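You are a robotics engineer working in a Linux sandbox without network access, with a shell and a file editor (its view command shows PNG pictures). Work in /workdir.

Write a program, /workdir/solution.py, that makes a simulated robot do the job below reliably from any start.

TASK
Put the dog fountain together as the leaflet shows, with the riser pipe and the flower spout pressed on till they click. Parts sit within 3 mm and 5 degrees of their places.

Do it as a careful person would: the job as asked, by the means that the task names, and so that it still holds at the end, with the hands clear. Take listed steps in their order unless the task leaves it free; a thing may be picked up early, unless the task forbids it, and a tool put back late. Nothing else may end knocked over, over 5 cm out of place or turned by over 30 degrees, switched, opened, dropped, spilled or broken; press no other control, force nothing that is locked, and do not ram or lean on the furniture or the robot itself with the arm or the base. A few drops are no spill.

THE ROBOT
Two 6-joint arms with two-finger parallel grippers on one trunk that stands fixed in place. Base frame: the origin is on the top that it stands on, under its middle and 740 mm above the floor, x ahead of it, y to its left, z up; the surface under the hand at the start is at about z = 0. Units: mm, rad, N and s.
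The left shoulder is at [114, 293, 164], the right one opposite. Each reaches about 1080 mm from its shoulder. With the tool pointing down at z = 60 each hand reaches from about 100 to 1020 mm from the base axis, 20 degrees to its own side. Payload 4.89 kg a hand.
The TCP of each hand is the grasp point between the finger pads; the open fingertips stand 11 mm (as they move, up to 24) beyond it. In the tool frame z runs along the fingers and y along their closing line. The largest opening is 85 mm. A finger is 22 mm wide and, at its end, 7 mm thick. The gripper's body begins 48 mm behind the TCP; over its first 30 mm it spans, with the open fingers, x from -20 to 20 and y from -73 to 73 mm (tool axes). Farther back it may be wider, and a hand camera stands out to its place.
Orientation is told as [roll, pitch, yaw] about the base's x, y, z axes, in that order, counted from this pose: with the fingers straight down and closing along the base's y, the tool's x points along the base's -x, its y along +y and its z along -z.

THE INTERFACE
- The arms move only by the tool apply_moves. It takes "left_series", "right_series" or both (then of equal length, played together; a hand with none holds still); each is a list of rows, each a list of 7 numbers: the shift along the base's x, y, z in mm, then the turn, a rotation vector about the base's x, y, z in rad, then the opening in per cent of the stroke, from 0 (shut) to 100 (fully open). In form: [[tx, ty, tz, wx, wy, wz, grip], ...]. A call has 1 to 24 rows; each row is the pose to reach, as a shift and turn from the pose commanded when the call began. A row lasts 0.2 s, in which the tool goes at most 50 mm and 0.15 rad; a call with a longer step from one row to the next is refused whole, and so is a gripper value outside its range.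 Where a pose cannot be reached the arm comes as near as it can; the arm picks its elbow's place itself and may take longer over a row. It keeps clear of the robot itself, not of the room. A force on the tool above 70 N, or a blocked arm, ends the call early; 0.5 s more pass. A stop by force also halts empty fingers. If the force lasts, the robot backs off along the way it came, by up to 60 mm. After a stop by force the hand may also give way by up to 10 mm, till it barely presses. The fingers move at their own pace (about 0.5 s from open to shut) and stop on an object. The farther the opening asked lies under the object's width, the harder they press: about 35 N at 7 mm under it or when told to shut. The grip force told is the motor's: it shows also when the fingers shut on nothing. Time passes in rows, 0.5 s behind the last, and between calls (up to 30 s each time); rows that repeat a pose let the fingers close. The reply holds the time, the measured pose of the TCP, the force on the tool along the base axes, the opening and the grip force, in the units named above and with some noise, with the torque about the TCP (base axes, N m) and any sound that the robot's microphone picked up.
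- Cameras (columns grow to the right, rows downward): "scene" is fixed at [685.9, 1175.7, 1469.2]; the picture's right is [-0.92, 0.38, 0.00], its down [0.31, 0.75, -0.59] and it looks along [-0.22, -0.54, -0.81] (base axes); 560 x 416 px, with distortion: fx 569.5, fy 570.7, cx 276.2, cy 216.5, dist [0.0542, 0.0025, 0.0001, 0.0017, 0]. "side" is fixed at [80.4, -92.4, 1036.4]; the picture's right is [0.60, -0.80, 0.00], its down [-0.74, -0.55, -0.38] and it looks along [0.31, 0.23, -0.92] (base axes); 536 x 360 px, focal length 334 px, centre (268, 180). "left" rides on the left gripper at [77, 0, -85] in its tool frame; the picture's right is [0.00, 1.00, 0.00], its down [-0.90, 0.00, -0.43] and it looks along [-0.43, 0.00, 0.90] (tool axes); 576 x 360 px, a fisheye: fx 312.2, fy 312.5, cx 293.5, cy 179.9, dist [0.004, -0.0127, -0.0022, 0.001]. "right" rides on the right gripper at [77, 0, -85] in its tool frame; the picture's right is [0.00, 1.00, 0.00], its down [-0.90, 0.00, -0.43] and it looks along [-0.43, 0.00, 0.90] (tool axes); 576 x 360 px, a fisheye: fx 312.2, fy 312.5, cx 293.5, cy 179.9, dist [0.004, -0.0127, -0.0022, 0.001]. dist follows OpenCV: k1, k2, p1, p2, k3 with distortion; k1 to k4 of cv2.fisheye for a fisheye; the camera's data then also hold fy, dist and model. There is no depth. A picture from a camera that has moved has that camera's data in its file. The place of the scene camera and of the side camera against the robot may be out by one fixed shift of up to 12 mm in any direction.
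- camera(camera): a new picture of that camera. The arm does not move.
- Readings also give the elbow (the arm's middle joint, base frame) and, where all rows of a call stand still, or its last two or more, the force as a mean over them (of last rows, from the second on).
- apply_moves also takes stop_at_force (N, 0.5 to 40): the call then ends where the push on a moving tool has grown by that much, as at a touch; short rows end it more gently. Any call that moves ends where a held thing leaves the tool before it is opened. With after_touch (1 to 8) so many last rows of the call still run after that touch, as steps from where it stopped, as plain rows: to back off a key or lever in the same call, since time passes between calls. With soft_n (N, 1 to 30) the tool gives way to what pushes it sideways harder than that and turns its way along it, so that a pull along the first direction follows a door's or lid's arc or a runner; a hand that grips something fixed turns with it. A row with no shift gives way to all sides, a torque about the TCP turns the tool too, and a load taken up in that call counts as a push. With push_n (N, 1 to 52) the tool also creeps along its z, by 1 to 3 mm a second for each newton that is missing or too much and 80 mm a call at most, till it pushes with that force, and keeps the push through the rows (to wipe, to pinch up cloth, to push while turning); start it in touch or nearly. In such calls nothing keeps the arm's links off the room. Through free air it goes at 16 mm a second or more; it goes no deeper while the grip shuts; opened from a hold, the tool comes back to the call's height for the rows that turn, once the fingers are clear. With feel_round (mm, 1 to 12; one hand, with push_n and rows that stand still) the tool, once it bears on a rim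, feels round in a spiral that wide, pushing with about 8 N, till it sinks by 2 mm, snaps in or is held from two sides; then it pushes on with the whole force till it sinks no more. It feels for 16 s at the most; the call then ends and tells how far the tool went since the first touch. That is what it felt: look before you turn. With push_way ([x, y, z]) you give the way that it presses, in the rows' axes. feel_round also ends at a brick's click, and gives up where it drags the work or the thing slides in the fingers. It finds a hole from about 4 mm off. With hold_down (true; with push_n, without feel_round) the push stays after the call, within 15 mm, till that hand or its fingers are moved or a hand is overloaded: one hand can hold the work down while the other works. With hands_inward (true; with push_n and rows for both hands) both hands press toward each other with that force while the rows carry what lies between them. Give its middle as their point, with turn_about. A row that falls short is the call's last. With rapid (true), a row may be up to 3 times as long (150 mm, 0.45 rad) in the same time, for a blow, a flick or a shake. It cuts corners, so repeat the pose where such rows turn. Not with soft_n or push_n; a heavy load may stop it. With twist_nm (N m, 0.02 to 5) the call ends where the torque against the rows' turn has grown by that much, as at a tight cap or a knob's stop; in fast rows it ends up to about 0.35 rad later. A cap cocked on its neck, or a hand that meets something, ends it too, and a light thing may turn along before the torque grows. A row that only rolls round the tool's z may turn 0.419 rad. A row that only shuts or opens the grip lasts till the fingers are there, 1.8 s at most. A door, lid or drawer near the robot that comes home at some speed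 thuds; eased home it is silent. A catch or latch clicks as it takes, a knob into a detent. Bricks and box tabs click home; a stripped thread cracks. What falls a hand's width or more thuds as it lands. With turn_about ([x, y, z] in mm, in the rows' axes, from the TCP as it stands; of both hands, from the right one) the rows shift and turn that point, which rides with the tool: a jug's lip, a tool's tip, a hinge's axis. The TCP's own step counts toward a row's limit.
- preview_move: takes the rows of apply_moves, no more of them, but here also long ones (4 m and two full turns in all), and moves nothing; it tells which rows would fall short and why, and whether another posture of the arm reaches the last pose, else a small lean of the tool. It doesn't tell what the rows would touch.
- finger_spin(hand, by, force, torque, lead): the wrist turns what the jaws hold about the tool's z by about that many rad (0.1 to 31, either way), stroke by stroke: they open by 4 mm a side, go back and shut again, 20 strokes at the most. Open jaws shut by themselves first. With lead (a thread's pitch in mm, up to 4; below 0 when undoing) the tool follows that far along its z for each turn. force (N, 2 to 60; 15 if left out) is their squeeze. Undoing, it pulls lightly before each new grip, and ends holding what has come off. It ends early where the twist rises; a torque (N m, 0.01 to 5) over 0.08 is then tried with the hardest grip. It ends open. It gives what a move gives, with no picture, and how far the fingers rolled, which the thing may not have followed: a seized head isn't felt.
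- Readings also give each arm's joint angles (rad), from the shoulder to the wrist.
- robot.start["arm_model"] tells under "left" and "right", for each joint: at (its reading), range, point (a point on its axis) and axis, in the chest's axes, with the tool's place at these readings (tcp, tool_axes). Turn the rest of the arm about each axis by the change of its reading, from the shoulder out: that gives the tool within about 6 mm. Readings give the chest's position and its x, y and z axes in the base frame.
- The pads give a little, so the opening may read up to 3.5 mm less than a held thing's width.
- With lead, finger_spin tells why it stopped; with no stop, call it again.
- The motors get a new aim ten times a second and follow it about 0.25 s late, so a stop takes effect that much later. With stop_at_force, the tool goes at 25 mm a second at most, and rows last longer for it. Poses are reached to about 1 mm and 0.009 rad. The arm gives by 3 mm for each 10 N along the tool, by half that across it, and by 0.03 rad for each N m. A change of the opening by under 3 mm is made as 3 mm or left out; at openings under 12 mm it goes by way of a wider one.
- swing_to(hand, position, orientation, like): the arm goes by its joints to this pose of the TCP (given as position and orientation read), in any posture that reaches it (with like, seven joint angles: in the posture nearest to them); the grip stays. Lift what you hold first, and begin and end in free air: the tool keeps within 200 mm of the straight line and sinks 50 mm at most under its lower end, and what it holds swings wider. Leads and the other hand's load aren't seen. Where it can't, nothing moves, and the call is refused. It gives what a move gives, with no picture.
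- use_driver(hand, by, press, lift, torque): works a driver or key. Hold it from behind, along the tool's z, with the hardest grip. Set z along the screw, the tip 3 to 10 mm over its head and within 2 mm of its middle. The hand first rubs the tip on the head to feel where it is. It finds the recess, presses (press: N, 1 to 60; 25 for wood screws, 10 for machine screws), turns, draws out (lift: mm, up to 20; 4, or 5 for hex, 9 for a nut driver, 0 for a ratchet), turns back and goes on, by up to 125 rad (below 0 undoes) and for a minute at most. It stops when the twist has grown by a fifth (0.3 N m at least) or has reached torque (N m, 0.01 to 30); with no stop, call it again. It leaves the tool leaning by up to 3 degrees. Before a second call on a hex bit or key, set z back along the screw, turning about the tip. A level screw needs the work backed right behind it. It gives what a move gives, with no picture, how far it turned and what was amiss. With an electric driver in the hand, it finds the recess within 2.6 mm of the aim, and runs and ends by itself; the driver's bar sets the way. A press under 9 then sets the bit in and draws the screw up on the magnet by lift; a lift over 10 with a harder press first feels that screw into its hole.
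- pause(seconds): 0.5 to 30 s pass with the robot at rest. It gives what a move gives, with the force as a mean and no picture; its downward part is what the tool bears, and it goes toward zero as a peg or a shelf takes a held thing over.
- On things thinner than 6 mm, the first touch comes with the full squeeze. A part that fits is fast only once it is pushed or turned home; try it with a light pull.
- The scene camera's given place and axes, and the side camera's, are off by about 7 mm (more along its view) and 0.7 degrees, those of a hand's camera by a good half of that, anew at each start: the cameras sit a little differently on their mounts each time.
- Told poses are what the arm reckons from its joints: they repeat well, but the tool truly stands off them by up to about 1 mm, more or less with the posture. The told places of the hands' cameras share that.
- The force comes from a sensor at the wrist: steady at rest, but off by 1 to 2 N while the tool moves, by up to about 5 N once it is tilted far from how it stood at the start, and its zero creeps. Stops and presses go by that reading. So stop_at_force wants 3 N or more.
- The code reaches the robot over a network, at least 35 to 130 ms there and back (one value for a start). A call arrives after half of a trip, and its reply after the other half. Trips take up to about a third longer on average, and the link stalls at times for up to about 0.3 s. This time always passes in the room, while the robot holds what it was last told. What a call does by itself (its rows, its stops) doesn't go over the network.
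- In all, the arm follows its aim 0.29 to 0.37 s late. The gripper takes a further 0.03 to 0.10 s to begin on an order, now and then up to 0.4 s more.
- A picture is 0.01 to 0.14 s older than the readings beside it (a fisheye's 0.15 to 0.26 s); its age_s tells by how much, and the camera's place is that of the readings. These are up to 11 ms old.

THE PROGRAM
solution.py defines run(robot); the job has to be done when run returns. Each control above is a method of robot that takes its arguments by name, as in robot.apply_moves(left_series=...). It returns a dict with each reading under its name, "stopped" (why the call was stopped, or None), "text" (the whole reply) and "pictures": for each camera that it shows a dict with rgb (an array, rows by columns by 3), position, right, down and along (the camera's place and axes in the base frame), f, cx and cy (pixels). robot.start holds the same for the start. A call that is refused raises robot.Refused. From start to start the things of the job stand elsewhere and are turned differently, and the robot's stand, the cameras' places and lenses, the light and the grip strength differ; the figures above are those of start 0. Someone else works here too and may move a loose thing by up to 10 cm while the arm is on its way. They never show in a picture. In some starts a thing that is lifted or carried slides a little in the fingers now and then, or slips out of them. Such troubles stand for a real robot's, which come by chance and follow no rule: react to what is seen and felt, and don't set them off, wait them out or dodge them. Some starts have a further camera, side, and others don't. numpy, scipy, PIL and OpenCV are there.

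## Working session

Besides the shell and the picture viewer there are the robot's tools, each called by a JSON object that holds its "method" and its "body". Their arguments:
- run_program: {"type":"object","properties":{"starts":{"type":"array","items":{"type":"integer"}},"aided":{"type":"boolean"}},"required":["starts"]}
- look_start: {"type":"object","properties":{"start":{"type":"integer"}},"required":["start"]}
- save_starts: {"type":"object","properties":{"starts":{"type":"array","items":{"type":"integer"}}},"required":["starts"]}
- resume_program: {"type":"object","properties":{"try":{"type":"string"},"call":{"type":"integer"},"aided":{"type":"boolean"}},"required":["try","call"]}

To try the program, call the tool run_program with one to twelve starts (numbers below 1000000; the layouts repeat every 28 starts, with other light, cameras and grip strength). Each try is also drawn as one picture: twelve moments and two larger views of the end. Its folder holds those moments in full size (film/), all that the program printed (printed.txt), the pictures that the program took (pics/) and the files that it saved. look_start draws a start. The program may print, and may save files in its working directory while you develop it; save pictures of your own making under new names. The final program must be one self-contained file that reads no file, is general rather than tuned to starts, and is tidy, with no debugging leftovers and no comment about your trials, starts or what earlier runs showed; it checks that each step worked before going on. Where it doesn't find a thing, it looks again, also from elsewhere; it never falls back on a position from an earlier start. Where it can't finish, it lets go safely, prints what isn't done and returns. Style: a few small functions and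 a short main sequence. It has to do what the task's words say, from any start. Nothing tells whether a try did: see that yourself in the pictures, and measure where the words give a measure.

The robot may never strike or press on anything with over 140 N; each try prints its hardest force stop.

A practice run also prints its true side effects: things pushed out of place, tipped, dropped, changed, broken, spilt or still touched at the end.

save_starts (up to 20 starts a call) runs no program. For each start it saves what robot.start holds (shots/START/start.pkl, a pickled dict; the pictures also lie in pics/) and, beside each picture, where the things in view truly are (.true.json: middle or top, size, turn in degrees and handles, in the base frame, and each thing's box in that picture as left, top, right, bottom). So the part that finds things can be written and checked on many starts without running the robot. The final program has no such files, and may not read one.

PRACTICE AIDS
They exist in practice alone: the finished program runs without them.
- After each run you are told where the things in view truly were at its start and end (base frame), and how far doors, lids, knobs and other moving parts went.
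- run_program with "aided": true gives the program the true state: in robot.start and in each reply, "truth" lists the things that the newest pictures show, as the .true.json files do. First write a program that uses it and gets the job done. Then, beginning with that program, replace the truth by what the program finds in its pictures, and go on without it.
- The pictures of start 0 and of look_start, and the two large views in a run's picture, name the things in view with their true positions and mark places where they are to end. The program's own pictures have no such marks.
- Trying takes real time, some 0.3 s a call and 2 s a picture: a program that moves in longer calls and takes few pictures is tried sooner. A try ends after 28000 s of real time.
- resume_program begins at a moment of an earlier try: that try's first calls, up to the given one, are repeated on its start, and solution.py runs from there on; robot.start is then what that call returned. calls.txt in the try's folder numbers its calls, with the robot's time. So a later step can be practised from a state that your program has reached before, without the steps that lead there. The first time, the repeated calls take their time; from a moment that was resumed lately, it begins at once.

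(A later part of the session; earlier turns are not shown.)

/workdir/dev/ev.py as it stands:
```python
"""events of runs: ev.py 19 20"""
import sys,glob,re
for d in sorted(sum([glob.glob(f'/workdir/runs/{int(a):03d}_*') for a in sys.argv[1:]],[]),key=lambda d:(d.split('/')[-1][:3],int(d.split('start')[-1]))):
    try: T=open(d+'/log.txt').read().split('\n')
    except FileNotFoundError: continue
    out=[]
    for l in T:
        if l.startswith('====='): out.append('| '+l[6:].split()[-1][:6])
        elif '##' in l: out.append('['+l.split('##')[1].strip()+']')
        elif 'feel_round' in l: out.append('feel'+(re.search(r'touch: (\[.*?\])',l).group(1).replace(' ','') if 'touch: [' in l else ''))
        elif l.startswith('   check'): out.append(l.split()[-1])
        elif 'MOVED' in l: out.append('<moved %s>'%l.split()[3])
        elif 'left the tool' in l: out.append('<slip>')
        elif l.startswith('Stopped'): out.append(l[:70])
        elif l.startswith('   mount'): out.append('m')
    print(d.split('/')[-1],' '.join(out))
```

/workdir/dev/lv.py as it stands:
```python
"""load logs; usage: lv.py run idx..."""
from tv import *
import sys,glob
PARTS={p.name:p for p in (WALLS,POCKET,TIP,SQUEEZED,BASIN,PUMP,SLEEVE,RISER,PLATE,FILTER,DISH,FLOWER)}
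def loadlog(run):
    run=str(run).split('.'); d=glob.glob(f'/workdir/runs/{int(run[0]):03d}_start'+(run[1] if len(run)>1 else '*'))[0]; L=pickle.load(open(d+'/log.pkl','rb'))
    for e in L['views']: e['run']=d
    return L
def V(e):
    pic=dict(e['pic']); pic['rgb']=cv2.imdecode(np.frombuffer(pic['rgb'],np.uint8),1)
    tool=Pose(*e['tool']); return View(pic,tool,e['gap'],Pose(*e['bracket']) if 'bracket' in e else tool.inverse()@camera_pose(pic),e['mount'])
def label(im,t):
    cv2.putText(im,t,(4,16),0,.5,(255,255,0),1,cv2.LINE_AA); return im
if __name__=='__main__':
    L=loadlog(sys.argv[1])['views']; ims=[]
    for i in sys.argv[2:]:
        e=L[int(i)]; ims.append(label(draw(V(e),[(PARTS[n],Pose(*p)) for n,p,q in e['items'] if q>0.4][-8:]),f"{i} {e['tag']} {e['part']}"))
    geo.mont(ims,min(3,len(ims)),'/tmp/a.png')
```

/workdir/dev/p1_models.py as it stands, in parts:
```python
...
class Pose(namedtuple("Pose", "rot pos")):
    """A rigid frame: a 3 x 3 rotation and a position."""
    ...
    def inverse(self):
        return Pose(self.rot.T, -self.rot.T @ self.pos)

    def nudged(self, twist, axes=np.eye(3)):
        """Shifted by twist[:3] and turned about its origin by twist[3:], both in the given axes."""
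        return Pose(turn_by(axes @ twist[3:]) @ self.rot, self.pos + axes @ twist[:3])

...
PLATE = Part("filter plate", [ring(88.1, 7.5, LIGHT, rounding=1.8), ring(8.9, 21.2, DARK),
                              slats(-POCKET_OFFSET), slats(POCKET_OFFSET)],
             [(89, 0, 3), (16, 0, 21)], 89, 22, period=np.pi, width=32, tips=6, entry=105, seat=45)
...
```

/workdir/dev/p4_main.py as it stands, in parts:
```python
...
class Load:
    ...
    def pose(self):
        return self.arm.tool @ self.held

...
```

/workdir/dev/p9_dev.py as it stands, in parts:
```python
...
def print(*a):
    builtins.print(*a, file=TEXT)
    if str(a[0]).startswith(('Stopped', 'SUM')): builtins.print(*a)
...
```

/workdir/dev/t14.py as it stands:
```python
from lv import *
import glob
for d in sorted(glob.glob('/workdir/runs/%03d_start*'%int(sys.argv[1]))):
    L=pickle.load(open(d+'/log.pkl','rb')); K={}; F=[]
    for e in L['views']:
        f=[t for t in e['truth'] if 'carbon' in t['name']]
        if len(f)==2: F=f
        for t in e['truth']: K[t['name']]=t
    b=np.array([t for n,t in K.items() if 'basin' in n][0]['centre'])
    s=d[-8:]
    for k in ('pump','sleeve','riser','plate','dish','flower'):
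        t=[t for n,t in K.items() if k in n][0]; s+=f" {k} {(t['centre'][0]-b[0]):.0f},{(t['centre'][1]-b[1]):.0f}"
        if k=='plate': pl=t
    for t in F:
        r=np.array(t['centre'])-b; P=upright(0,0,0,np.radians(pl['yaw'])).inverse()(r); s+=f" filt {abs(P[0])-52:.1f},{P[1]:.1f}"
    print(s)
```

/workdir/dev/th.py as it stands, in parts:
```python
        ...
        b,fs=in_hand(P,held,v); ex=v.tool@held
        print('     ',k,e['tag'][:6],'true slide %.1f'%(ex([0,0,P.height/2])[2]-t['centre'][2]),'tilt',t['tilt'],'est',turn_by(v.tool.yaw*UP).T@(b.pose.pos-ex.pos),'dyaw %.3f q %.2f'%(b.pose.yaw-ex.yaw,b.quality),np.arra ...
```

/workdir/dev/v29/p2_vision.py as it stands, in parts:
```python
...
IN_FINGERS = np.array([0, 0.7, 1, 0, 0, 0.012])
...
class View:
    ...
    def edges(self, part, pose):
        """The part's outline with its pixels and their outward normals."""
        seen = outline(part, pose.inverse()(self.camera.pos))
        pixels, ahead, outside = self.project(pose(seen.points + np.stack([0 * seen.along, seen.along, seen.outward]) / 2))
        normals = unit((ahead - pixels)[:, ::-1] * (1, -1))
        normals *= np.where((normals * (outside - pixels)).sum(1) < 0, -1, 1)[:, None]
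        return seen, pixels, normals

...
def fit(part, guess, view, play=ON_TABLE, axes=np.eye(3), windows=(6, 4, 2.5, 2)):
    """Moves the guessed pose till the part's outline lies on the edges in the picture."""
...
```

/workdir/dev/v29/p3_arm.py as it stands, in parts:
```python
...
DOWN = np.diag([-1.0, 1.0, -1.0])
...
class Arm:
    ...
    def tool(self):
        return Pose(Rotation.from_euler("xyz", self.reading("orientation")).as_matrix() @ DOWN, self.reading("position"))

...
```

{"method": "run_program", "body": {"starts": [37,44,46,47,48,49,50,51,52,53,54,55], "aided": true}}

```text
start 37: the program ran to its end; ended at 382 s after 235 calls; force stops 0; side effects: none; picture: runs/039_start37/film.png
truly, at the start (base frame, mm): fountain basin middle [282.0, 140.0, 39.0], turned -91.0 degrees; cordless pump middle [250.0, 558.0, 21.0], turned -77.0 degrees; foam sleeve middle [407.0, 551.0, 11.0], turned -112.0 degrees; filter plate middle [242.0, 398.0, 11.0], turned -87.0 degrees; carbon filter middle [408.0, 296.0, 9.0], turned -27.0 degrees; carbon filter middle [424.0, -42.0, 9.0], turned 29.0 degrees; drinking dish middle [266.0, -86.0, 11.0], turned -90.0 degrees; riser pipe middle [231.0, -269.0, 33.0], turned 148.0 degrees; flower spout middle [310.0, -287.0, 17.0], turned 160.0 degrees; leaflet middle [619.0, 184.0, 133.0], turned -83.0 degrees
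truly, at the end (base frame, mm): fountain basin middle [282.0, 140.0, 39.0], turned -91.0 degrees; cordless pump middle [282.0, 140.0, 30.0], turned -146.0 degrees; foam sleeve middle [282.0, 139.0, 26.0], turned -105.0 degrees; filter plate middle [281.0, 139.0, 56.0], turned -90.0 degrees; carbon filter middle [281.0, 87.0, 57.0], turned 91.0 degrees; carbon filter middle [281.0, 192.0, 57.0], turned -89.0 degrees; drinking dish middle [282.0, 139.0, 81.0], turned -61.0 degrees; riser pipe middle [282.0, 140.0, 72.0], turned 141.0 degrees; flower spout middle [282.0, 140.0, 112.0], turned -149.0 degrees; clay flowerpot middle [675.0, -410.0, 44.0], turned 180.0 degrees; leaflet middle [619.0, 184.0, 133.0], turned -83.0 degrees

start 44: the program ran to its end; ended at 473 s after 284 calls; force stops 0; side effects: none; picture: runs/039_start44/film.png
truly, at the start (base frame, mm): fountain basin middle [300.0, 137.0, 39.0], turned -89.0 degrees; cordless pump middle [194.0, 578.0, 21.0], turned -123.0 degrees; foam sleeve middle [469.0, 428.0, 11.0], turned -97.0 degrees; filter plate middle [295.0, 378.0, 11.0], turned -78.0 degrees; carbon filter middle [463.0, 292.0, 9.0], turned 3.0 degrees; carbon filter middle [476.0, 85.0, 9.0], turned 22.0 degrees; drinking dish middle [252.0, -88.0, 11.0], turned -93.0 degrees; riser pipe middle [320.0, -272.0, 33.0], turned -148.0 degrees; flower spout middle [422.0, -260.0, 17.0], turned -178.0 degrees; leaflet middle [639.0, 213.0, 133.0], turned -84.0 degrees; clay flowerpot middle [675.0, -410.0, 44.0], turned -180.0 degrees
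truly, at the end (base frame, mm): fountain basin middle [301.0, 137.0, 39.0], turned -90.0 degrees; cordless pump middle [301.0, 137.0, 30.0], turned 179.0 degrees; foam sleeve middle [301.0, 137.0, 26.0], turned -110.0 degrees; filter plate middle [301.0, 136.0, 56.0], turned -94.0 degrees; carbon filter middle [298.0, 84.0, 57.0], turned 86.0 degrees; carbon filter middle [303.0, 188.0, 57.0], turned -94.0 degrees; drinking dish middle [300.0, 137.0, 81.0], turned -65.0 degrees; riser pipe middle [301.0, 137.0, 72.0], turned -131.0 degrees; flower spout middle [301.0, 137.0, 112.0], turned -150.0 degrees; clay flowerpot middle [675.0, -410.0, 44.0], turned -180.0 degrees; leaflet middle [639.0, 213.0, 133.0], turned -84.0 degrees

start 46: the program ran to its end; ended at 372 s after 228 calls; force stops 0; side effects: none; picture: runs/039_start46/film.png
truly, at the start (base frame, mm): fountain basin middle [257.0, 133.0, 39.0], turned -89.0 degrees; cordless pump middle [185.0, 559.0, 21.0], turned -75.0 degrees; foam sleeve middle [455.0, 527.0, 11.0], turned -119.0 degrees; filter plate middle [291.0, 372.0, 11.0], turned -78.0 degrees; carbon filter middle [422.0, 206.0, 9.0], turned -36.0 degrees; carbon filter middle [369.0, -44.0, 9.0], turned -3.0 degrees; drinking dish middle [205.0, -93.0, 11.0], turned -96.0 degrees; riser pipe middle [134.0, -233.0, 33.0], turned 179.0 degrees; flower spout middle [316.0, -281.0, 17.0], turned -175.0 degrees; leaflet middle [639.0, 39.0, 133.0], turned -98.0 degrees; clay flowerpot middle [665.0, 730.0, 44.0], turned -180.0 degrees
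truly, at the end (base frame, mm): fountain basin middle [257.0, 133.0, 39.0], turned -89.0 degrees; cordless pump middle [258.0, 132.0, 30.0], turned -160.0 degrees; foam sleeve middle [257.0, 132.0, 26.0], turned -117.0 degrees; filter plate middle [258.0, 131.0, 56.0], turned -90.0 degrees; carbon filter middle [258.0, 79.0, 57.0], turned 90.0 degrees; carbon filter middle [258.0, 184.0, 57.0], turned -90.0 degrees; drinking dish middle [257.0, 132.0, 81.0], turned -68.0 degrees; riser pipe middle [258.0, 132.0, 72.0], turned 140.0 degrees; flower spout middle [258.0, 132.0, 112.0], turned -150.0 degrees; clay flowerpot middle [675.0, -410.0, 44.0], turned -180.0 degrees

start 47: the program ran to its end; ended at 410 s after 239 calls; force stops 0; side effects: none; picture: runs/039_start47/film.png
truly, at the start (base frame, mm): fountain basin middle [293.0, 145.0, 39.0], turned -88.0 degrees; cordless pump middle [201.0, 570.0, 21.0], turned -77.0 degrees; foam sleeve middle [298.0, 584.0, 11.0], turned -72.0 degrees; filter plate middle [288.0, 381.0, 11.0], turned -83.0 degrees; carbon filter middle [448.0, 275.0, 9.0], turned 3.0 degrees; carbon filter middle [460.0, 26.0, 9.0], turned 31.0 degrees; drinking dish middle [282.0, -79.0, 11.0], turned -91.0 degrees; riser pipe middle [188.0, -219.0, 33.0], turned 155.0 degrees; flower spout middle [331.0, -286.0, 17.0], turned -147.0 degrees; leaflet middle [631.0, 235.0, 133.0], turned -94.0 degrees; clay flowerpot middle [665.0, 730.0, 44.0], turned -180.0 degrees
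truly, at the end (base frame, mm): fountain basin middle [293.0, 145.0, 39.0], turned -88.0 degrees; cordless pump middle [294.0, 145.0, 30.0], turned -130.0 degrees; foam sleeve middle [293.0, 145.0, 26.0], turned -77.0 degrees; filter plate middle [294.0, 144.0, 56.0], turned -93.0 degrees; carbon filter middle [297.0, 197.0, 57.0], turned -92.0 degrees; carbon filter middle [291.0, 92.0, 57.0], turned 87.0 degrees; drinking dish middle [294.0, 145.0, 81.0], turned -63.0 degrees; riser pipe middle [294.0, 145.0, 72.0], turned 134.0 degrees; flower spout middle [294.0, 145.0, 112.0], turned -90.0 degrees; leaflet middle [631.0, 235.0, 133.0], turned -94.0 degrees; clay flowerpot middle [675.0, -410.0, 44.0], turned -180.0 degrees

start 48: the program ran to its end; ended at 421 s after 251 calls; force stops 0; side effects: none; picture: runs/039_start48/film.png
truly, at the start (base frame, mm): fountain basin middle [296.0, 102.0, 39.0], turned -89.0 degrees; cordless pump middle [277.0, 527.0, 21.0], turned -106.0 degrees; foam sleeve middle [466.0, 491.0, 11.0], turned -85.0 degrees; filter plate middle [261.0, 347.0, 11.0], turned -89.0 degrees; carbon filter middle [405.0, 263.0, 9.0], turned 5.0 degrees; carbon filter middle [457.0, 45.0, 9.0], turned 41.0 degrees; drinking dish middle [210.0, -130.0, 11.0], turned -79.0 degrees; riser pipe middle [159.0, -294.0, 33.0], turned 159.0 degrees; flower spout middle [480.0, -218.0, 17.0], turned 144.0 degrees; clay flowerpot middle [665.0, 680.0, 44.0], turned -180.0 degrees; leaflet middle [630.0, 91.0, 133.0], turned -89.0 degrees
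truly, at the end (base frame, mm): fountain basin middle [296.0, 102.0, 39.0], turned -89.0 degrees; foam sleeve middle [296.0, 102.0, 26.0], turned -75.0 degrees; filter plate middle [296.0, 102.0, 56.0], turned -90.0 degrees; carbon filter middle [296.0, 50.0, 57.0], turned 90.0 degrees; carbon filter middle [296.0, 154.0, 57.0], turned -90.0 degrees; drinking dish middle [296.0, 102.0, 81.0], turned -50.0 degrees; riser pipe middle [297.0, 103.0, 72.0], turned 138.0 degrees; flower spout middle [297.0, 103.0, 112.0], turned 150.0 degrees; clay flowerpot middle [675.0, -460.0, 44.0], turned -180.0 degrees

start 49: the program ran to its end; ended at 370 s after 223 calls; force stops 0; side effects: none; picture: runs/039_start49/film.png
truly, at the start (base frame, mm): fountain basin middle [279.0, 138.0, 39.0], turned -88.0 degrees; cordless pump middle [264.0, 584.0, 21.0], turned -75.0 degrees; foam sleeve middle [427.0, 502.0, 11.0], turned -89.0 degrees; filter plate middle [273.0, 387.0, 11.0], turned -83.0 degrees; carbon filter middle [436.0, 291.0, 9.0], turned 29.0 degrees; carbon filter middle [433.0, 154.0, 9.0], turned 2.0 degrees; drinking dish middle [298.0, -90.0, 11.0], turned -92.0 degrees; riser pipe middle [353.0, -244.0, 33.0], turned -151.0 degrees; flower spout middle [456.0, -202.0, 17.0], turned 150.0 degrees; leaflet middle [627.0, 280.0, 133.0], turned -77.0 degrees; clay flowerpot middle [665.0, 730.0, 44.0], turned 180.0 degrees
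truly, at the end (base frame, mm): fountain basin middle [279.0, 138.0, 39.0], turned -88.0 degrees; cordless pump middle [279.0, 138.0, 30.0], turned -125.0 degrees; foam sleeve middle [279.0, 138.0, 26.0], turned -77.0 degrees; filter plate middle [279.0, 138.0, 56.0], turned -90.0 degrees; carbon filter middle [280.0, 190.0, 57.0], turned -90.0 degrees; carbon filter middle [280.0, 86.0, 57.0], turned 91.0 degrees; drinking dish middle [279.0, 138.0, 81.0], turned -64.0 degrees; riser pipe middle [279.0, 138.0, 72.0], turned -125.0 degrees; flower spout middle [279.0, 138.0, 112.0], turned -150.0 degrees; leaflet middle [627.0, 280.0, 133.0], turned -77.0 degrees; clay flowerpot middle [675.0, -410.0, 44.0], turned 180.0 degrees

start 50: the program ran to its end; ended at 379 s after 225 calls; force stops 0; side effects: none; picture: runs/039_start50/film.png
truly, at the start (base frame, mm): fountain basin middle [248.0, 140.0, 39.0], turned -98.0 degrees; cordless pump middle [282.0, 563.0, 21.0], turned -82.0 degrees; foam sleeve middle [483.0, 491.0, 11.0], turned -121.0 degrees; filter plate middle [295.0, 385.0, 11.0], turned -70.0 degrees; carbon filter middle [506.0, 154.0, 9.0], turned 35.0 degrees; carbon filter middle [469.0, 52.0, 9.0], turned 20.0 degrees; drinking dish middle [287.0, -91.0, 11.0], turned -93.0 degrees; riser pipe middle [286.0, -248.0, 33.0], turned 142.0 degrees; flower spout middle [431.0, -270.0, 17.0], turned 148.0 degrees; leaflet middle [662.0, 236.0, 133.0], turned -90.0 degrees; clay flowerpot middle [665.0, 730.0, 44.0], turned -180.0 degrees; clay flowerpot middle [675.0, -410.0, 44.0], turned -180.0 degrees
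truly, at the end (base frame, mm): fountain basin middle [248.0, 140.0, 39.0], turned -98.0 degrees; cordless pump middle [248.0, 139.0, 30.0], turned -129.0 degrees; foam sleeve middle [248.0, 139.0, 26.0], turned -121.0 degrees; filter plate middle [248.0, 139.0, 56.0], turned -90.0 degrees; carbon filter middle [248.0, 86.0, 57.0], turned 89.0 degrees; carbon filter middle [249.0, 191.0, 57.0], turned -91.0 degrees; drinking dish middle [248.0, 140.0, 81.0], turned -65.0 degrees; riser pipe middle [248.0, 139.0, 72.0], turned 172.0 degrees; flower spout middle [248.0, 139.0, 112.0], turned 150.0 degrees; clay flowerpot middle [675.0, -410.0, 44.0], turned -180.0 degrees; leaflet middle [662.0, 236.0, 133.0], turned -90.0 degrees

start 51: the program ran to its end; ended at 368 s after 220 calls; force stops 0; side effects: none; picture: runs/039_start51/film.png
truly, at the start (base frame, mm): fountain basin middle [247.0, 144.0, 39.0], turned -98.0 degrees; cordless pump middle [238.0, 548.0, 21.0], turned -108.0 degrees; foam sleeve middle [334.0, 544.0, 11.0], turned -84.0 degrees; filter plate middle [288.0, 384.0, 11.0], turned -73.0 degrees; carbon filter middle [443.0, 242.0, 9.0], turned 9.0 degrees; carbon filter middle [440.0, -41.0, 9.0], turned -28.0 degrees; drinking dish middle [247.0, -90.0, 11.0], turned -89.0 degrees; riser pipe middle [304.0, -259.0, 33.0], turned 179.0 degrees; flower spout middle [426.0, -273.0, 17.0], turned 179.0 degrees; clay flowerpot middle [665.0, 730.0, 44.0], turned -180.0 degrees; leaflet middle [595.0, 268.0, 133.0], turned -90.0 degrees
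truly, at the end (base frame, mm): fountain basin middle [247.0, 144.0, 39.0], turned -98.0 degrees; cordless pump middle [247.0, 144.0, 30.0], turned -173.0 degrees; foam sleeve middle [248.0, 144.0, 26.0], turned -78.0 degrees; filter plate middle [247.0, 144.0, 56.0], turned -90.0 degrees; carbon filter middle [247.0, 92.0, 57.0], turned 91.0 degrees; carbon filter middle [247.0, 196.0, 57.0], turned -89.0 degrees; drinking dish middle [248.0, 144.0, 81.0], turned -61.0 degrees; riser pipe middle [247.0, 144.0, 72.0], turned -153.0 degrees; flower spout middle [247.0, 144.0, 112.0], turned -150.0 degrees; leaflet middle [595.0, 268.0, 133.0], turned -90.0 degrees; clay flowerpot middle [675.0, -410.0, 44.0], turned -180.0 degrees

start 52: the program ran to its end; ended at 402 s after 237 calls; force stops 0; side effects: none; picture: runs/039_start52/film.png
truly, at the start (base frame, mm): fountain basin middle [252.0, 91.0, 39.0], turned -89.0 degrees; cordless pump middle [249.0, 535.0, 21.0], turned -105.0 degrees; foam sleeve middle [473.0, 419.0, 11.0], turned -121.0 degrees; filter plate middle [294.0, 335.0, 11.0], turned -95.0 degrees; carbon filter middle [432.0, 102.0, 9.0], turned 4.0 degrees; carbon filter middle [390.0, -119.0, 9.0], turned 26.0 degrees; drinking dish middle [190.0, -137.0, 11.0], turned -95.0 degrees; riser pipe middle [155.0, -300.0, 33.0], turned 166.0 degrees; flower spout middle [459.0, -289.0, 17.0], turned 179.0 degrees; leaflet middle [637.0, 39.0, 133.0], turned -99.0 degrees; clay flowerpot middle [675.0, -460.0, 44.0], turned -180.0 degrees; clay flowerpot middle [665.0, 680.0, 44.0], turned -180.0 degrees
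truly, at the end (base frame, mm): fountain basin middle [252.0, 91.0, 39.0], turned -89.0 degrees; cordless pump middle [253.0, 91.0, 30.0], turned -170.0 degrees; foam sleeve middle [252.0, 91.0, 26.0], turned -120.0 degrees; filter plate middle [252.0, 90.0, 56.0], turned -90.0 degrees; carbon filter middle [253.0, 142.0, 57.0], turned -90.0 degrees; carbon filter middle [252.0, 38.0, 57.0], turned 90.0 degrees; drinking dish middle [252.0, 91.0, 81.0], turned -67.0 degrees; riser pipe middle [253.0, 91.0, 72.0], turned 141.0 degrees; flower spout middle [253.0, 91.0, 112.0], turned -150.0 degrees; clay flowerpot middle [675.0, -460.0, 44.0], turned -180.0 degrees

start 53: the program ran to its end; ended at 386 s after 228 calls; force stops 0; side effects: none; picture: runs/039_start53/film.png
truly, at the start (base frame, mm): fountain basin middle [253.0, 150.0, 39.0], turned -92.0 degrees; cordless pump middle [279.0, 534.0, 21.0], turned -88.0 degrees; foam sleeve middle [477.0, 508.0, 11.0], turned -61.0 degrees; filter plate middle [272.0, 377.0, 11.0], turned -78.0 degrees; carbon filter middle [435.0, 181.0, 9.0], turned -36.0 degrees; carbon filter middle [433.0, 5.0, 9.0], turned -19.0 degrees; drinking dish middle [246.0, -81.0, 11.0], turned -97.0 degrees; riser pipe middle [217.0, -225.0, 33.0], turned -149.0 degrees; flower spout middle [411.0, -259.0, 17.0], turned 161.0 degrees; leaflet middle [614.0, 93.0, 133.0], turned -85.0 degrees
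truly, at the end (base frame, mm): fountain basin middle [253.0, 150.0, 39.0], turned -92.0 degrees; cordless pump middle [254.0, 150.0, 30.0], turned -156.0 degrees; foam sleeve middle [254.0, 150.0, 26.0], turned -58.0 degrees; filter plate middle [255.0, 151.0, 56.0], turned -89.0 degrees; carbon filter middle [255.0, 202.0, 57.0], turned -89.0 degrees; carbon filter middle [255.0, 99.0, 57.0], turned 91.0 degrees; drinking dish middle [254.0, 150.0, 81.0], turned -68.0 degrees; riser pipe middle [254.0, 150.0, 72.0], turned -173.0 degrees; flower spout middle [254.0, 150.0, 112.0], turned -150.0 degrees; clay flowerpot middle [675.0, -410.0, 44.0], turned 180.0 degrees

start 54: the program ran to its end; ended at 428 s after 257 calls; force stops 0; side effects: none; picture: runs/039_start54/film.png
truly, at the start (base frame, mm): fountain basin middle [262.0, 95.0, 39.0], turned -93.0 degrees; cordless pump middle [245.0, 504.0, 21.0], turned -84.0 degrees; foam sleeve middle [404.0, 516.0, 11.0], turned -95.0 degrees; filter plate middle [260.0, 339.0, 11.0], turned -77.0 degrees; carbon filter middle [410.0, 277.0, 9.0], turned -12.0 degrees; carbon filter middle [431.0, -76.0, 9.0], turned 13.0 degrees; drinking dish middle [286.0, -128.0, 11.0], turned -88.0 degrees; riser pipe middle [151.0, -293.0, 33.0], turned -149.0 degrees; flower spout middle [487.0, -191.0, 17.0], turned 145.0 degrees; leaflet middle [597.0, 203.0, 133.0], turned -87.0 degrees; clay flowerpot middle [665.0, 680.0, 44.0], turned 180.0 degrees
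truly, at the end (base frame, mm): fountain basin middle [262.0, 95.0, 39.0], turned -93.0 degrees; cordless pump middle [261.0, 95.0, 30.0], turned -115.0 degrees; foam sleeve middle [261.0, 95.0, 26.0], turned -107.0 degrees; filter plate middle [261.0, 95.0, 56.0], turned -89.0 degrees; carbon filter middle [262.0, 42.0, 57.0], turned 92.0 degrees; carbon filter middle [261.0, 146.0, 57.0], turned -89.0 degrees; drinking dish middle [261.0, 95.0, 81.0], turned -60.0 degrees; riser pipe middle [261.0, 95.0, 72.0], turned -172.0 degrees; flower spout middle [261.0, 95.0, 112.0], turned 150.0 degrees; clay flowerpot middle [675.0, -460.0, 44.0], turned 180.0 degrees; leaflet middle [597.0, 203.0, 133.0], turned -87.0 degrees

start 55: the program ran to its end; ended at 358 s after 223 calls; force stops 0; side effects: none; picture: runs/039_start55/film.png
truly, at the start (base frame, mm): fountain basin middle [260.0, 134.0, 39.0], turned -95.0 degrees; cordless pump middle [281.0, 570.0, 21.0], turned -74.0 degrees; foam sleeve middle [426.0, 525.0, 11.0], turned -98.0 degrees; filter plate middle [264.0, 391.0, 11.0], turned -78.0 degrees; carbon filter middle [423.0, 216.0, 9.0], turned -19.0 degrees; carbon filter middle [438.0, 77.0, 9.0], turned -4.0 degrees; drinking dish middle [299.0, -92.0, 11.0], turned -87.0 degrees; riser pipe middle [346.0, -233.0, 33.0], turned -163.0 degrees; flower spout middle [461.0, -246.0, 17.0], turned -172.0 degrees; leaflet middle [623.0, 222.0, 133.0], turned -103.0 degrees; clay flowerpot middle [665.0, 730.0, 44.0], turned 180.0 degrees; clay flowerpot middle [675.0, -410.0, 44.0], turned 180.0 degrees
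truly, at the end (base frame, mm): fountain basin middle [260.0, 134.0, 39.0], turned -95.0 degrees; foam sleeve middle [261.0, 135.0, 26.0], turned -106.0 degrees; filter plate middle [261.0, 135.0, 56.0], turned -94.0 degrees; carbon filter middle [257.0, 83.0, 57.0], turned 87.0 degrees; carbon filter middle [264.0, 186.0, 57.0], turned -93.0 degrees; drinking dish middle [261.0, 134.0, 81.0], turned -58.0 degrees; riser pipe middle [260.0, 135.0, 72.0], turned -133.0 degrees; flower spout middle [260.0, 135.0, 112.0], turned -150.0 degrees; clay flowerpot middle [675.0, -410.0, 44.0], turned 180.0 degrees; leaflet middle [623.0, 222.0, 133.0], turned -103.0 degrees
```

```bash
cd /workdir/dev; python ev.py 39 | cut -c1-420; python t14.py 39
```

```text
039_start37 m m | pump 1.0 | sleeve 1.0 | pipe 0.97 | plate 0.83 | filter [pick_up failed] 1.0 | filter 1.0 | dish 0.88 | spout 1.0
039_start44 m m | pump 0.94 | sleeve 1.0 | pipe 1.0 | plate feel[0.4,-0.3,-3.0] feel[2.5,2.5,-0.6] [lower_in failed] [put_back] <slip> [bring_over raised Dropped()] feel[-0.5,-0.4,-5.1] 0.83 | filter 1.0 | filter 0.98 | dish 0.91 | spout 1.0
039_start46 m m | pump 0.9 | sleeve 1.0 | pipe 0.99 | plate 0.93 | filter 1.0 | filter 1.0 | dish 0.88 | spout 1.0
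039_start47 m m | pump 0.94 | sleeve <slip> 0.19 0.25 0.21 0.36 [is_seated failed] [nudge] 1.0 | pipe 1.0 | plate 0.9 | filter 1.0 | filter 1.0 | dish 0.87 | spout 1.0
039_start48 m m | pump 0.98 | sleeve 0.99 | pipe 0.91 | plate 0.82 | filter 1.0 | filter [drag] [pick_up failed] 1.0 | dish 0.82 | spout 1.0
039_start49 m m | pump 0.98 | sleeve 1.0 | pipe 0.99 | plate 0.87 | filter 1.0 | filter 1.0 | dish 0.91 | spout 1.0
039_start50 m m | pump 0.96 | sleeve 1.0 | pipe 1.0 | plate 0.87 | filter 1.0 | filter 1.0 | dish 0.89 | spout 1.0
039_start51 m m | pump 0.92 | sleeve 1.0 | pipe 0.99 | plate 0.88 | filter 1.0 | filter 1.0 | dish 0.84 | spout 1.0
039_start52 m m | pump 0.98 | sleeve 1.0 | pipe 0.89 | plate 0.92 | filter feel[-0.9,-0.2,-5.5] 1.0 | filter 1.0 | dish 0.82 | spout 1.0
039_start53 m m | pump 0.92 | sleeve 1.0 | pipe 0.97 | plate 0.91 | filter 1.0 | filter feel[-0.1,1.0,-7.0] 1.0 | dish 0.88 | spout 1.0
039_start54 m m | pump 0.96 | sleeve 1.0 | pipe 0.93 | plate 0.84 | filter 1.0 | filter [pick_up failed] [pick_up failed] 1.0 | dish 0.88 | spout 1.0
039_start55 m m | pump 1.0 | sleeve <slip> 1.0 | pipe 0.99 | plate 0.88 | filter 1.0 | filter 0.98 | dish 0.9 | spout 1.0
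_start37 pump 0,0 sleeve 0,-1 riser 0,0 plate -1,-1 dish 0,-1 flower 0,0 filt 1.0,-1.0 filt 0.0,-1.0
_start44 pump 0,0 sleeve 0,0 riser 0,0 plate 0,-1 dish -1,0 flower 0,0 filt 1.1,0.7 filt -1.0,-1.6
_start46 pump 1,-1 sleeve 0,-1 riser 1,-1 plate 1,-2 dish 0,-1 flower 1,-1 filt 2.0,1.0 filt -1.0,1.0
_start47 pump 1,0 sleeve 0,0 riser 1,0 plate 1,-1 dish 1,0 flower 1,0 filt 0.1,1.3 filt 1.0,0.8
_start48 pump 1,1 sleeve 0,0 riser 1,1 plate 0,0 dish 0,0 flower 1,1 filt 0.0,-0.0 filt 0.0,0.0
_start49 pump 0,0 sleeve 0,0 riser 0,0 plate 0,0 dish 0,0 flower 0,0 filt 0.0,1.0 filt 0.0,1.0
_start50 pump 0,-1 sleeve 0,-1 riser 0,-1 plate 0,-1 dish 0,0 flower 0,-1 filt 2.0,-0.0 filt -1.0,1.0
_start51 pump 0,0 sleeve 1,0 riser 0,0 plate 0,0 dish 1,0 flower 0,0 filt 0.0,-0.0 filt 0.0,0.0
_start52 pump 1,0 sleeve 0,0 riser 1,0 plate 0,-1 dish 0,0 flower 1,0 filt -1.0,1.0 filt 1.0,-0.0
_start53 pump 1,0 sleeve 1,0 riser 1,0 plate 2,1 dish 1,0 flower 1,0 filt -0.0,2.9 filt -1.0,1.1
_start54 pump -1,0 sleeve -1,0 riser -1,0 plate -1,0 dish -1,0 flower -1,0 filt 1.0,-0.9 filt -1.0,-0.1
_start55 pump 0,1 sleeve 1,1 riser 0,1 plate 1,1 dish 1,0 flower 0,1 filt -0.9,0.6 filt 0.2,0.4
```

```bash
cd /workdir; awk '/===== filter plate/{f=1} /===== carbon/{f=0} f' runs/039_start44/log.txt | grep -v search | cut -c1-235; for s in 47 55; do awk '/===== foam/{f=1} /===== riser/{f=0} f' runs/039_start$s/log.txt | grep -E "move|bring_over|in hand \[.*\] [01]|is_seated l" | grep -v "fit " | cut -c1-200; done
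```

```text
===== filter plate
 [121] look 35 find_seat left t=210.5 at [301.9  135.6  140.3   -0.87   0.12] gap 85.3 [([295.0, 378.0, 11.0], -78.0, 0, [0.0, 22.0])]
 [123] look 36 look_afresh left t=213.6 at [295.6  377.   101.8   -0.66   0.12] gap 85.3 [([295.0, 378.0, 11.0], -78.0, 0, [0.0, 22.0])]
 [126] look 37 close_in left t=219.3 at [296.7  376.6   29.9   -0.66   0.12] gap 39.5 [([295.0, 378.0, 11.0], -78.0, 0, [0.0, 22.0])]
      fit filter plate [294.92 377.77   0.  ] yaw 1.774 tilt 0.000 q 0.97 in hand [-1.47 -0.17 29.94] 0.120
 [130] look 38 bring_over left t=226.1 at [301.9    1.6  154.9    0.     0.12] gap 30.7 [([300.0, 2.0, 134.0], -44.0, 0, [123.0, 146.0])]
      in hand [-0.18 -0.06 -1.49] 0.58
 [132] look 39 bring_over left t=229.0 at [301.3  134.9  148.5   -0.87   0.12] gap 30.7 [([300.0, 136.0, 118.0], -95.0, 1, [106.0, 130.0])]
      in hand [ -2.17   0.45 -13.99] 0.45
 [134] move t=234.8 {'stop_at_force': 6.0} at [301.1  135.    86.4   -0.87   0.12] gap 30.7 F [ 0.1 -0.3  0.4] ['stopped in row 18 (left hand): touch']
   stopped over the seat by 9.92 [299.42 136.8   54.92]
 [135] look 40 is_down left t=234.8 at [301.1  135.    86.4   -0.87   0.12] gap 30.7 [([300.0, 136.0, 56.0], -95.0, 0, [45.0, 67.0])]
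      in hand [ -2.18   0.43 -13.96] 0.41
 [136] move t=252.4 {'push_n': 9, 'feel_round': 3, 'push_way': [0, 0, -1]} at [301.5  134.6   83.6   -0.86   0.11] gap 30.7 F [0.9 1.2 5.4] ['the left tool went since the first touch: [0.4, -0.3, -3.0]']
   stopped over the seat by 7.11 [299.31 135.38  52.11]
 [137] look 41 is_down left t=252.4 at [301.5  134.6   83.6   -0.86   0.11] gap 30.7 [([300.0, 136.0, 56.0], -94.0, 0, [45.0, 67.0])]
      in hand [-1.62 -0.27 -7.6 ] 0.34
 [139] move t=255.4 {'stop_at_force': 6.0} at [301.   135.4   83.4   -0.88   0.12] gap 30.7 F [ 0.3 -0.1  1.4] ['stopped in row 4 (left hand): touch']
   stopped over the seat by 6.94 [298.56 136.46  51.94]
 [140] look 42 is_down left t=255.4 at [301.   135.4   83.4   -0.88   0.12] gap 30.7 [([299.0, 137.0, 56.0], -96.0, 0, [45.0, 67.0])]
      in hand [-0.94  0.35 -7.12] 0.32
 [141] move t=261.1 {'push_n': 9, 'feel_round': 5, 'push_way': [0, 0, -1]} at [303.6  137.5   82.8   -0.87   0.12] gap 31.2 F [ 0.   0.1 -0.3] ['the left tool went since the first touch: [2.5, 2.5, -0.6]', 'stopped in row 2 (left hand)
   stopped over the seat by 6.36 [300.81 138.25  51.36]
 [142] look 43 is_down left t=261.1 at [303.6  137.5   82.8   -0.87   0.12] gap 31.2 [([302.0, 139.0, 56.0], -95.0, 0, [45.0, 67.0])]
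      in hand [-1.31 -0.07 -6.43] 0.37
   ## lower_in failed
 [145] move t=268.5 {'stop_at_force': 6.0} at [296.7  376.3   37.7   -0.67   0.12] gap 31.2 F [-0.4 -0.3 -0.5] ['stopped in row 9 (left hand): touch']
   ## put_back
 [155] look 44 find_seat left t=276.4 at [300.7  136.3  140.7   -0.87   0.12] gap 85.3 [([294.0, 377.0, 11.0], -83.0, 0, [0.0, 22.0])]
 [157] look 45 look_afresh left t=279.5 at [295.9  376.6  101.9   -0.67   0.12] gap 85.3 [([294.0, 377.0, 11.0], -83.0, 0, [0.0, 22.0])]
 [160] look 46 close_in left t=285.0 at [295.9  375.1   30.4   -0.75   0.12] gap 39.3 [([294.0, 377.0, 11.0], -83.0, 0, [0.0, 22.0])]
      fit filter plate [294.39 376.6    0.  ] yaw 1.685 tilt 0.000 q 0.97 in hand [-1.47  1.63 30.39] 0.118
 [162] move t=288.1 {} at [295.7  374.8  118.    -0.75   0.12] gap 0.0 F [ 0.5  0.5 -0.4] ['stopped in row 5 (left hand): the held thing left the tool; the commanded pose is now the measured one']
   ## bring_over raised Dropped()
 [166] look 47 install left t=293.0 at [295.7  375.   182.6   -0.75   0.12] gap 85.3 [([293.0, 374.0, 11.0], -89.0, 0, [0.0, 22.0])]
 [173] look 48 find_seat left t=296.3 at [301.7  136.1  140.8   -0.87   0.12] gap 85.3 [([293.0, 374.0, 11.0], -89.0, 0, [0.0, 22.0])]
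 [175] look 49 look_afresh left t=299.4 at [295.2  374.7  102.2   -0.75   0.12] gap 85.3 [([293.0, 374.0, 11.0], -89.0, 0, [0.0, 22.0])]
 [178] look 50 close_in left t=304.9 at [295.1  372.2   30.1   -0.86   0.12] gap 39.3 [([293.0, 374.0, 11.0], -89.0, 0, [0.0, 22.0])]
      fit filter plate [293.11 373.69   0.  ] yaw 1.580 tilt 0.000 q 0.96 in hand [-1.25  1.08 30.16] 0.122
 [182] look 51 bring_over left t=311.7 at [302.5    1.6  155.4   -0.     0.12] gap 31.2 [([301.0, 1.0, 136.0], -44.0, 2, [120.0, 151.0])]
      in hand [-0.25 -1.53 -2.07] 0.39
 [184] look 52 bring_over left t=314.6 at [300.6  135.1  147.6   -0.86   0.12] gap 31.2 [([299.0, 136.0, 128.0], -93.0, 2, [113.0, 143.0])]
      in hand [-1.54 -0.39 -5.8 ] 0.44
 [186] move t=319.7 {'stop_at_force': 6.0} at [301.9  135.3   97.8   -0.87   0.12] gap 30.7 F [ 0.   0.1 -1.5] ['stopped in row 14 (left hand): touch']
   stopped over the seat by 22.5 [299.87 136.53  67.5 ]
 [187] look 53 is_down left t=319.7 at [301.9  135.3   97.8   -0.87   0.12] gap 30.7 [([300.0, 136.0, 78.0], -93.0, 4, [61.0, 96.0])]
      in hand [-1.8  -0.54 -6.43] 0.36
 [188] move t=325.8 {'push_n': 9, 'feel_round': 3, 'push_way': [0, 0, -1]} at [301.4  134.8   75.6   -0.86   0.12] gap 30.7 F [ 0.5 -0.3  0.8] ['the left tool went since the first touch: [-0.5, -0.4, -5.1]', 'stopped in row 2 (left han
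   stopped over the seat by 0.32 [299.98 136.91  45.32]
 [192] look 54 is_seated left t=330.6 at [301.3  135.1  140.2   -0.86   0.12] gap 85.3 [([300.0, 136.0, 56.0], -94.0, 0, [45.0, 67.0])]
      fit filter plate [300.09 136.08  44.29] yaw 1.508 tilt 0.000 q 0.83 in hand [-9.77  1.92 95.4 ] 0.118
   check [-0.15 -1.03 -0.71] 0.83
 [73] look 25 bring_over left t=139.8 at [293.7 144.9 150.   -0.    0. ] gap 37.9 [([294.0, 145.0, 136.0], -75.0, 0, [125.0, 147.0])]
      in hand [0.   0.06 0.26] 1.0
 [75] look 26 bring_over left t=141.7 at [294.8 144.5  88.1  -0.    0. ] gap 37.9 [([294.0, 145.0, 74.0], -75.0, 0, [63.0, 85.0])]
      in hand [0.   0.16 0.27] 1.0
 [77] move t=145.5 {'stop_at_force': 4} at [295.  144.3  64.3  -0.    0. ] gap 37.9 F [ 0.  -0.3  0.4] ['stopped in row 7 (left hand): touch']
 [81] move t=155.1 {} at [291.8 145.1  51.3   0.    0. ] gap 63.1 F [ 0.2 -0.2 -0.4] ['stopped in row 15 (left hand): the held thing left the tool; the commanded pose is now the measured one']
 [87] look 27 is_seated left t=165.4 at [294.4 144.4 110.5   0.    0. ] gap 85.2 [([300.0, 145.0, 40.0], -79.0, 31, [15.0, 66.0])]
 [89] look 28 is_seated left t=167.0 at [319.3 144.5 135.3   0.    0. ] gap 85.2 [([300.0, 145.0, 40.0], -79.0, 31, [15.0, 66.0])]
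 [101] look 29 is_seated left t=191.1 at [293.9  144.2  104.7    1.57  -0.  ] gap 84.7 [([293.0, 145.0, 26.0], -77.0, 0, [15.0, 37.0])]
 [67] look 25 bring_over left t=130.6 at [259.   134.6  150.5    0.     0.01] gap 39.2 [([259.0, 135.0, 136.0], -100.0, 0, [125.0, 147.0])]
      in hand [-0.   -0.35 -0.62] 0.73
 [69] look 26 bring_over left t=132.3 at [259.7 135.2  89.    0.    0. ] gap 39.2 [([260.0, 135.0, 74.0], -100.0, 0, [63.0, 86.0])]
      in hand [-0.    0.17 -0.05] 0.68
 [71] move t=135.8 {'stop_at_force': 4} at [259.9 134.7  64.3   0.    0. ] gap 39.2 F [-0.1 -0.3  0.9] ['stopped in row 7 (left hand): touch']
 [75] move t=143.0 {} at [262.   134.8   52.6    0.     0.01] gap 53.9 F [-0.2 -0.2 -0.1] ['stopped in row 10 (left hand): the held thing left the tool; the commanded pose is now the measured one']
 [81] look 27 is_seated left t=152.6 at [259.2  134.5  109.8    0.     0.01] gap 84.7 [([261.0, 135.0, 26.0], -106.0, 0, [15.0, 37.0])]
```

```bash
cd /workdir/dev; python - <<'E'
from lv import *
import glob
for d in sorted(glob.glob('../runs/039_start*')):
    r='39.'+d.split('start')[1]; L=loadlog(r)
    ms=[m for m in L['moves'] if m['part']=='foam sleeve']
    i=[k for k,m in enumerate(ms) if m['opt'].get('stop_at_force')==4][0]
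    print(r,' | '.join(f"{m['stance'][2]:.0f} g{m['gap']}{'' if m['ok'] else '!'}" for m in ms[i:i+9]))
E
```

```text
39.37 64 g38.5! | 64 g48.4 | 54 g54.1 | 55 g54.1 | 52 g54.1 | 50 g54.1 | 50 g58.0 | 46 g58.0 | 46 g62.9
39.44 64 g38.7! | 64 g48.9 | 54 g54.3 | 54 g54.1 | 52 g54.1 | 50 g54.9 | 50 g57.7 | 45 g57.7 | 45 g63.7
39.46 65 g37.9! | 65 g52.4 | 54 g55.9 | 54 g55.9 | 52 g55.9 | 49 g55.9 | 49 g57.1 | 45 g57.1 | 46 g63.1
39.47 64 g37.9! | 64 g54.5 | 60 g55.2 | 60 g55.2 | 51 g63.1! | 51 g57.6 | 46 g57.6 | 46 g63.6 | 111 g63.6
39.48 64 g38.1! | 64 g55.1 | 55 g55.8 | 54 g55.8 | 52 g54.7 | 49 g54.7 | 49 g57.1 | 45 g57.1 | 45 g63.2
39.49 65 g38.2! | 65 g48.4 | 55 g53.8 | 55 g53.8 | 52 g53.8 | 50 g55.0 | 50 g57.3 | 46 g57.3 | 46 g63.2
39.50 64 g38.4! | 64 g48.8 | 55 g55.9 | 55 g55.9 | 52 g55.9 | 50 g55.9 | 50 g57.1 | 45 g57.1 | 45 g63.1
39.51 64 g38.4! | 64 g48.8 | 54 g55.2 | 54 g55.2 | 52 g55.2 | 50 g55.2 | 50 g57.6 | 46 g57.6 | 46 g62.8
39.52 64 g38.5! | 64 g48.8 | 55 g48.8 | 54 g56.0 | 52 g56.0 | 49 g56.0 | 49 g57.5 | 45 g57.5 | 45 g63.5
39.53 65 g38.9! | 65 g48.9 | 55 g55.9 | 54 g55.9 | 52 g55.9 | 49 g55.9 | 49 g57.5 | 46 g57.5 | 46 g63.7
39.54 63 g39.3! | 63 g52.5 | 54 g54.5 | 54 g54.5 | 52 g54.1 | 49 g54.8 | 49 g57.1 | 46 g57.1 | 46 g63.4
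39.55 64 g39.2! | 64 g48.6 | 55 g54.2 | 55 g54.2 | 53 g53.9! | 52 g58.1 | 45 g58.1 | 45 g62.6 | 110 g62.6
```

```bash
cd /workdir/dev; cat > t25.py <<'E'
"""in-hand fits of wide parts against truth"""
from lv import *
import glob
from multiprocessing import Pool
def cases():
    out=[]
    for d in sorted(glob.glob('../runs/02[349]_start*')+glob.glob('../runs/039_start*')):
        r=d.split('/')[-1]; r=r[:3]+'.'+r.split('start')[1]; L=loadlog(r)['views']; g=None
        for i,e in enumerate(L):
            if e['part'] not in ('filter plate','drinking dish'): continue
            if e['tag']=='close_in': g=e
            if e['tag'] in ('bring_over','is_down') and g: out.append((r,i,g,e))
    return out
BARE=replace(PLATE,edges=PLATE.edges[:2],period=0)
def one(c):
    r,i,g,e=c; part=PARTS[e['part']]; v=V(e)
    origin=Pose(*g['items'][-1][1]); held=Pose(*g['tool']).inverse()@origin
    gripped,axes=v.tool@held,v.tool.rot@DOWN
    t=[x for x in e['truth'] if x['name']==part.name][0]; res=[]
    for shape,play,win in ((part,IN_FINGERS,(3,2)),(BARE if part is PLATE else part,IN_FINGERS,(3,2)),(BARE if part is PLATE else part,np.array([0,.7,1,0,.015,0]),(4,3,2)),(BARE if part is PLATE else part,np.array([.5,.7,1,.005,.03,0]),(6,4,3,2))):
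        fits=[fit(shape,gripped.nudged([0,a,s,0,0,0],axes),v,play,axes,win) for a in (0,-1.3,1.3) for s in range(-16,13,2)]
        b=max(fits,key=lambda s:s.quality-0.008*abs(s.pose.pos[2]-gripped.pos[2]))
        res.append((*(b.pose([0,0,11])-t['centre']),b.quality,np.degrees(b.pose.tilt)-t['tilt']))
    return r,i,part.name,t['tilt'],gripped([0,0,11])[2]-t['centre'][2],np.array(res)
if __name__=='__main__':
    R=Pool().map(one,cases())
    for nm in ('filter plate','drinking dish'):
        A=np.array([x[5] for x in R if x[2]==nm and x[3]<6]); print(nm,len(A))
        for k in range(A.shape[1]):
            a=A[:,k]; print(k,'rms',np.sqrt((a[:,[0,1,2,4]]**2).mean(0)).round(2),'max',np.abs(a[:,[0,1,2,4]]).max(0).round(1),'q',np.percentile(a[:,3],[0,5,50]).round(2))
    for x in R:
        if x[5][0,3]<0.55 or abs(x[5][:,2]).max()>2.5: print(x[0],x[1],x[2][:6],'tilt',x[3],'slide %.1f'%x[4],' | '.join('%.1f q%.2f t%.1f'%(a[2],a[3],a[4]) for a in x[5]))
E
time python t25.py
```

```text
multiprocessing.pool.RemoteTraceback: 
"""
Traceback (most recent call last):
  File "/workdir/dev/t25.py", line 18, in one
    gripped,axes=v.tool@held,v.tool.rot@DOWN
                                        ^^^^
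NameError: name 'DOWN' is not defined
"""

The above exception was the direct cause of the following exception:

Traceback (most recent call last):
  File "/workdir/dev/t25.py", line 26, in <module>
    R=Pool().map(one,cases())
NameError: name 'DOWN' is not defined

real	0m1.641s
user	0m1.018s
sys	0m0.720s
```

```bash
cd /workdir/dev; sed -i 's/^import glob$/import glob\nDOWN=np.diag([-1.,1,-1])/' t25.py; time python t25.py
```

```text
filter plate 100
0 rms [0.85 0.55 1.44 0.64] max [2.5 1.3 7.3 3.6] q [0.31 0.44 0.97]
1 rms [0.82 0.63 1.17 0.65] max [2.2 2.1 7.8 3.6] q [0.29 0.4  0.97]
2 rms [0.78 0.66 0.67 0.7 ] max [2.4 2.1 3.  3. ] q [0.31 0.47 0.97]
3 rms [0.69 0.65 0.64 0.7 ] max [2.1 2.3 3.4 3. ] q [0.43 0.66 0.99]
drinking dish 97
0 rms [0.72 0.71 0.4  0.51] max [2.2 1.5 2.3 4.1] q [0.47 0.76 0.87]
1 rms [0.72 0.71 0.4  0.51] max [2.2 1.5 2.3 4.1] q [0.47 0.76 0.87]
2 rms [0.73 0.72 0.38 0.5 ] max [2.3 1.6 1.8 3.1] q [0.57 0.76 0.87]
3 rms [0.69 0.68 0.4  0.47] max [2.5 1.6 1.1 1.4] q [0.78 0.8  0.89]
023.18 64 drinki tilt 5 slide 0.2 2.3 q0.47 t-4.1 | 2.3 q0.47 t-4.1 | 1.8 q0.72 t-3.1 | 0.6 q0.97 t0.1
023.18 65 drinki tilt 15 slide -0.1 2.1 q0.27 t-14.6 | 2.1 q0.27 t-14.6 | 2.1 q0.27 t-14.7 | 6.4 q0.34 t-11.5
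029.36 44 filter tilt 0 slide 3.0 -3.1 q0.50 t0.4 | -0.2 q0.69 t0.3 | 1.3 q0.83 t1.4 | 0.7 q0.99 t0.2
029.36 45 filter tilt 0 slide 2.6 -3.1 q0.47 t0.4 | -0.6 q0.71 t0.3 | 0.8 q0.78 t1.6 | 0.2 q0.99 t0.2
029.37 37 filter tilt 12 slide -0.1 -4.5 q0.34 t-11.9 | -2.1 q0.47 t-11.9 | -1.9 q0.46 t-11.9 | -0.3 q0.47 t-10.8
029.37 38 filter tilt 12 slide 1.1 -4.5 q0.30 t-11.7 | -0.8 q0.27 t-11.8 | -0.1 q0.31 t-11.0 | 1.7 q0.33 t-9.2
029.37 39 filter tilt 11 slide 1.6 -5.3 q0.41 t-10.6 | -0.5 q0.47 t-10.5 | 0.8 q0.76 t-8.8 | 0.1 q0.87 t-9.4
029.37 45 filter tilt 12 slide 4.1 1.9 q0.34 t-11.7 | 1.6 q0.41 t-11.8 | 2.2 q0.44 t-11.1 | 2.7 q0.42 t-10.8
029.37 46 filter tilt 12 slide 4.1 1.8 q0.24 t-11.8 | 1.7 q0.28 t-11.8 | 1.7 q0.29 t-11.8 | 1.8 q0.29 t-11.6
029.37 47 filter tilt 12 slide 4.5 2.1 q0.29 t-11.9 | 2.1 q0.33 t-11.9 | 2.9 q0.34 t-11.2 | 2.4 q0.33 t-11.3
029.37 48 filter tilt 11 slide 4.4 1.9 q0.42 t-10.2 | 1.9 q0.53 t-10.2 | 3.0 q0.91 t-9.6 | 2.4 q0.94 t-9.9
029.37 49 filter tilt 11 slide 4.6 -0.1 q0.54 t-10.6 | -0.5 q0.66 t-10.7 | 3.2 q0.67 t-10.2 | -0.1 q0.73 t-10.7
039.44 39 filter tilt 1 slide 11.6 -2.4 q0.45 t-0.7 | 1.7 q0.33 t-0.7 | -1.0 q0.47 t0.2 | -0.0 q1.00 t-0.6
039.44 40 filter tilt 0 slide 11.5 -2.5 q0.40 t0.3 | 0.9 q0.29 t0.3 | -0.5 q0.31 t1.1 | -2.5 q0.61 t2.6
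039.44 41 filter tilt 0 slide 8.7 1.3 q0.31 t1.9 | 5.6 q0.34 t2.1 | 3.0 q0.43 t2.6 | -0.3 q0.60 t3.0
039.44 42 filter tilt 0 slide 8.5 0.8 q0.32 t2.0 | 7.8 q0.31 t2.1 | 2.9 q0.41 t2.4 | 3.4 q0.43 t3.0
039.44 43 filter tilt 0 slide 7.9 -2.9 q0.38 t2.8 | -2.7 q0.41 t2.9 | -2.4 q0.47 t3.0 | -1.7 q0.51 t2.9
039.44 51 filter tilt 2 slide 0.3 -7.0 q0.45 t-1.4 | -2.3 q0.61 t-1.5 | 0.8 q0.61 t0.1 | 1.9 q0.66 t-0.0
039.44 52 filter tilt 2 slide 0.5 -7.2 q0.48 t-1.3 | -2.0 q0.57 t-1.5 | 0.9 q0.68 t-0.1 | 1.2 q0.67 t-0.2
039.44 53 filter tilt 4 slide 0.7 -7.3 q0.40 t-3.6 | -3.6 q0.32 t-3.6 | -2.3 q0.39 t-2.1 | 1.4 q0.62 t-0.7
039.55 37 filter tilt 0 slide 0.0 0.2 q0.54 t0.2 | -0.0 q0.96 t0.2 | 0.2 q0.96 t0.3 | 0.1 q0.97 t0.2
real	1m48.098s
user	3m31.792s
sys	0m0.349s
```

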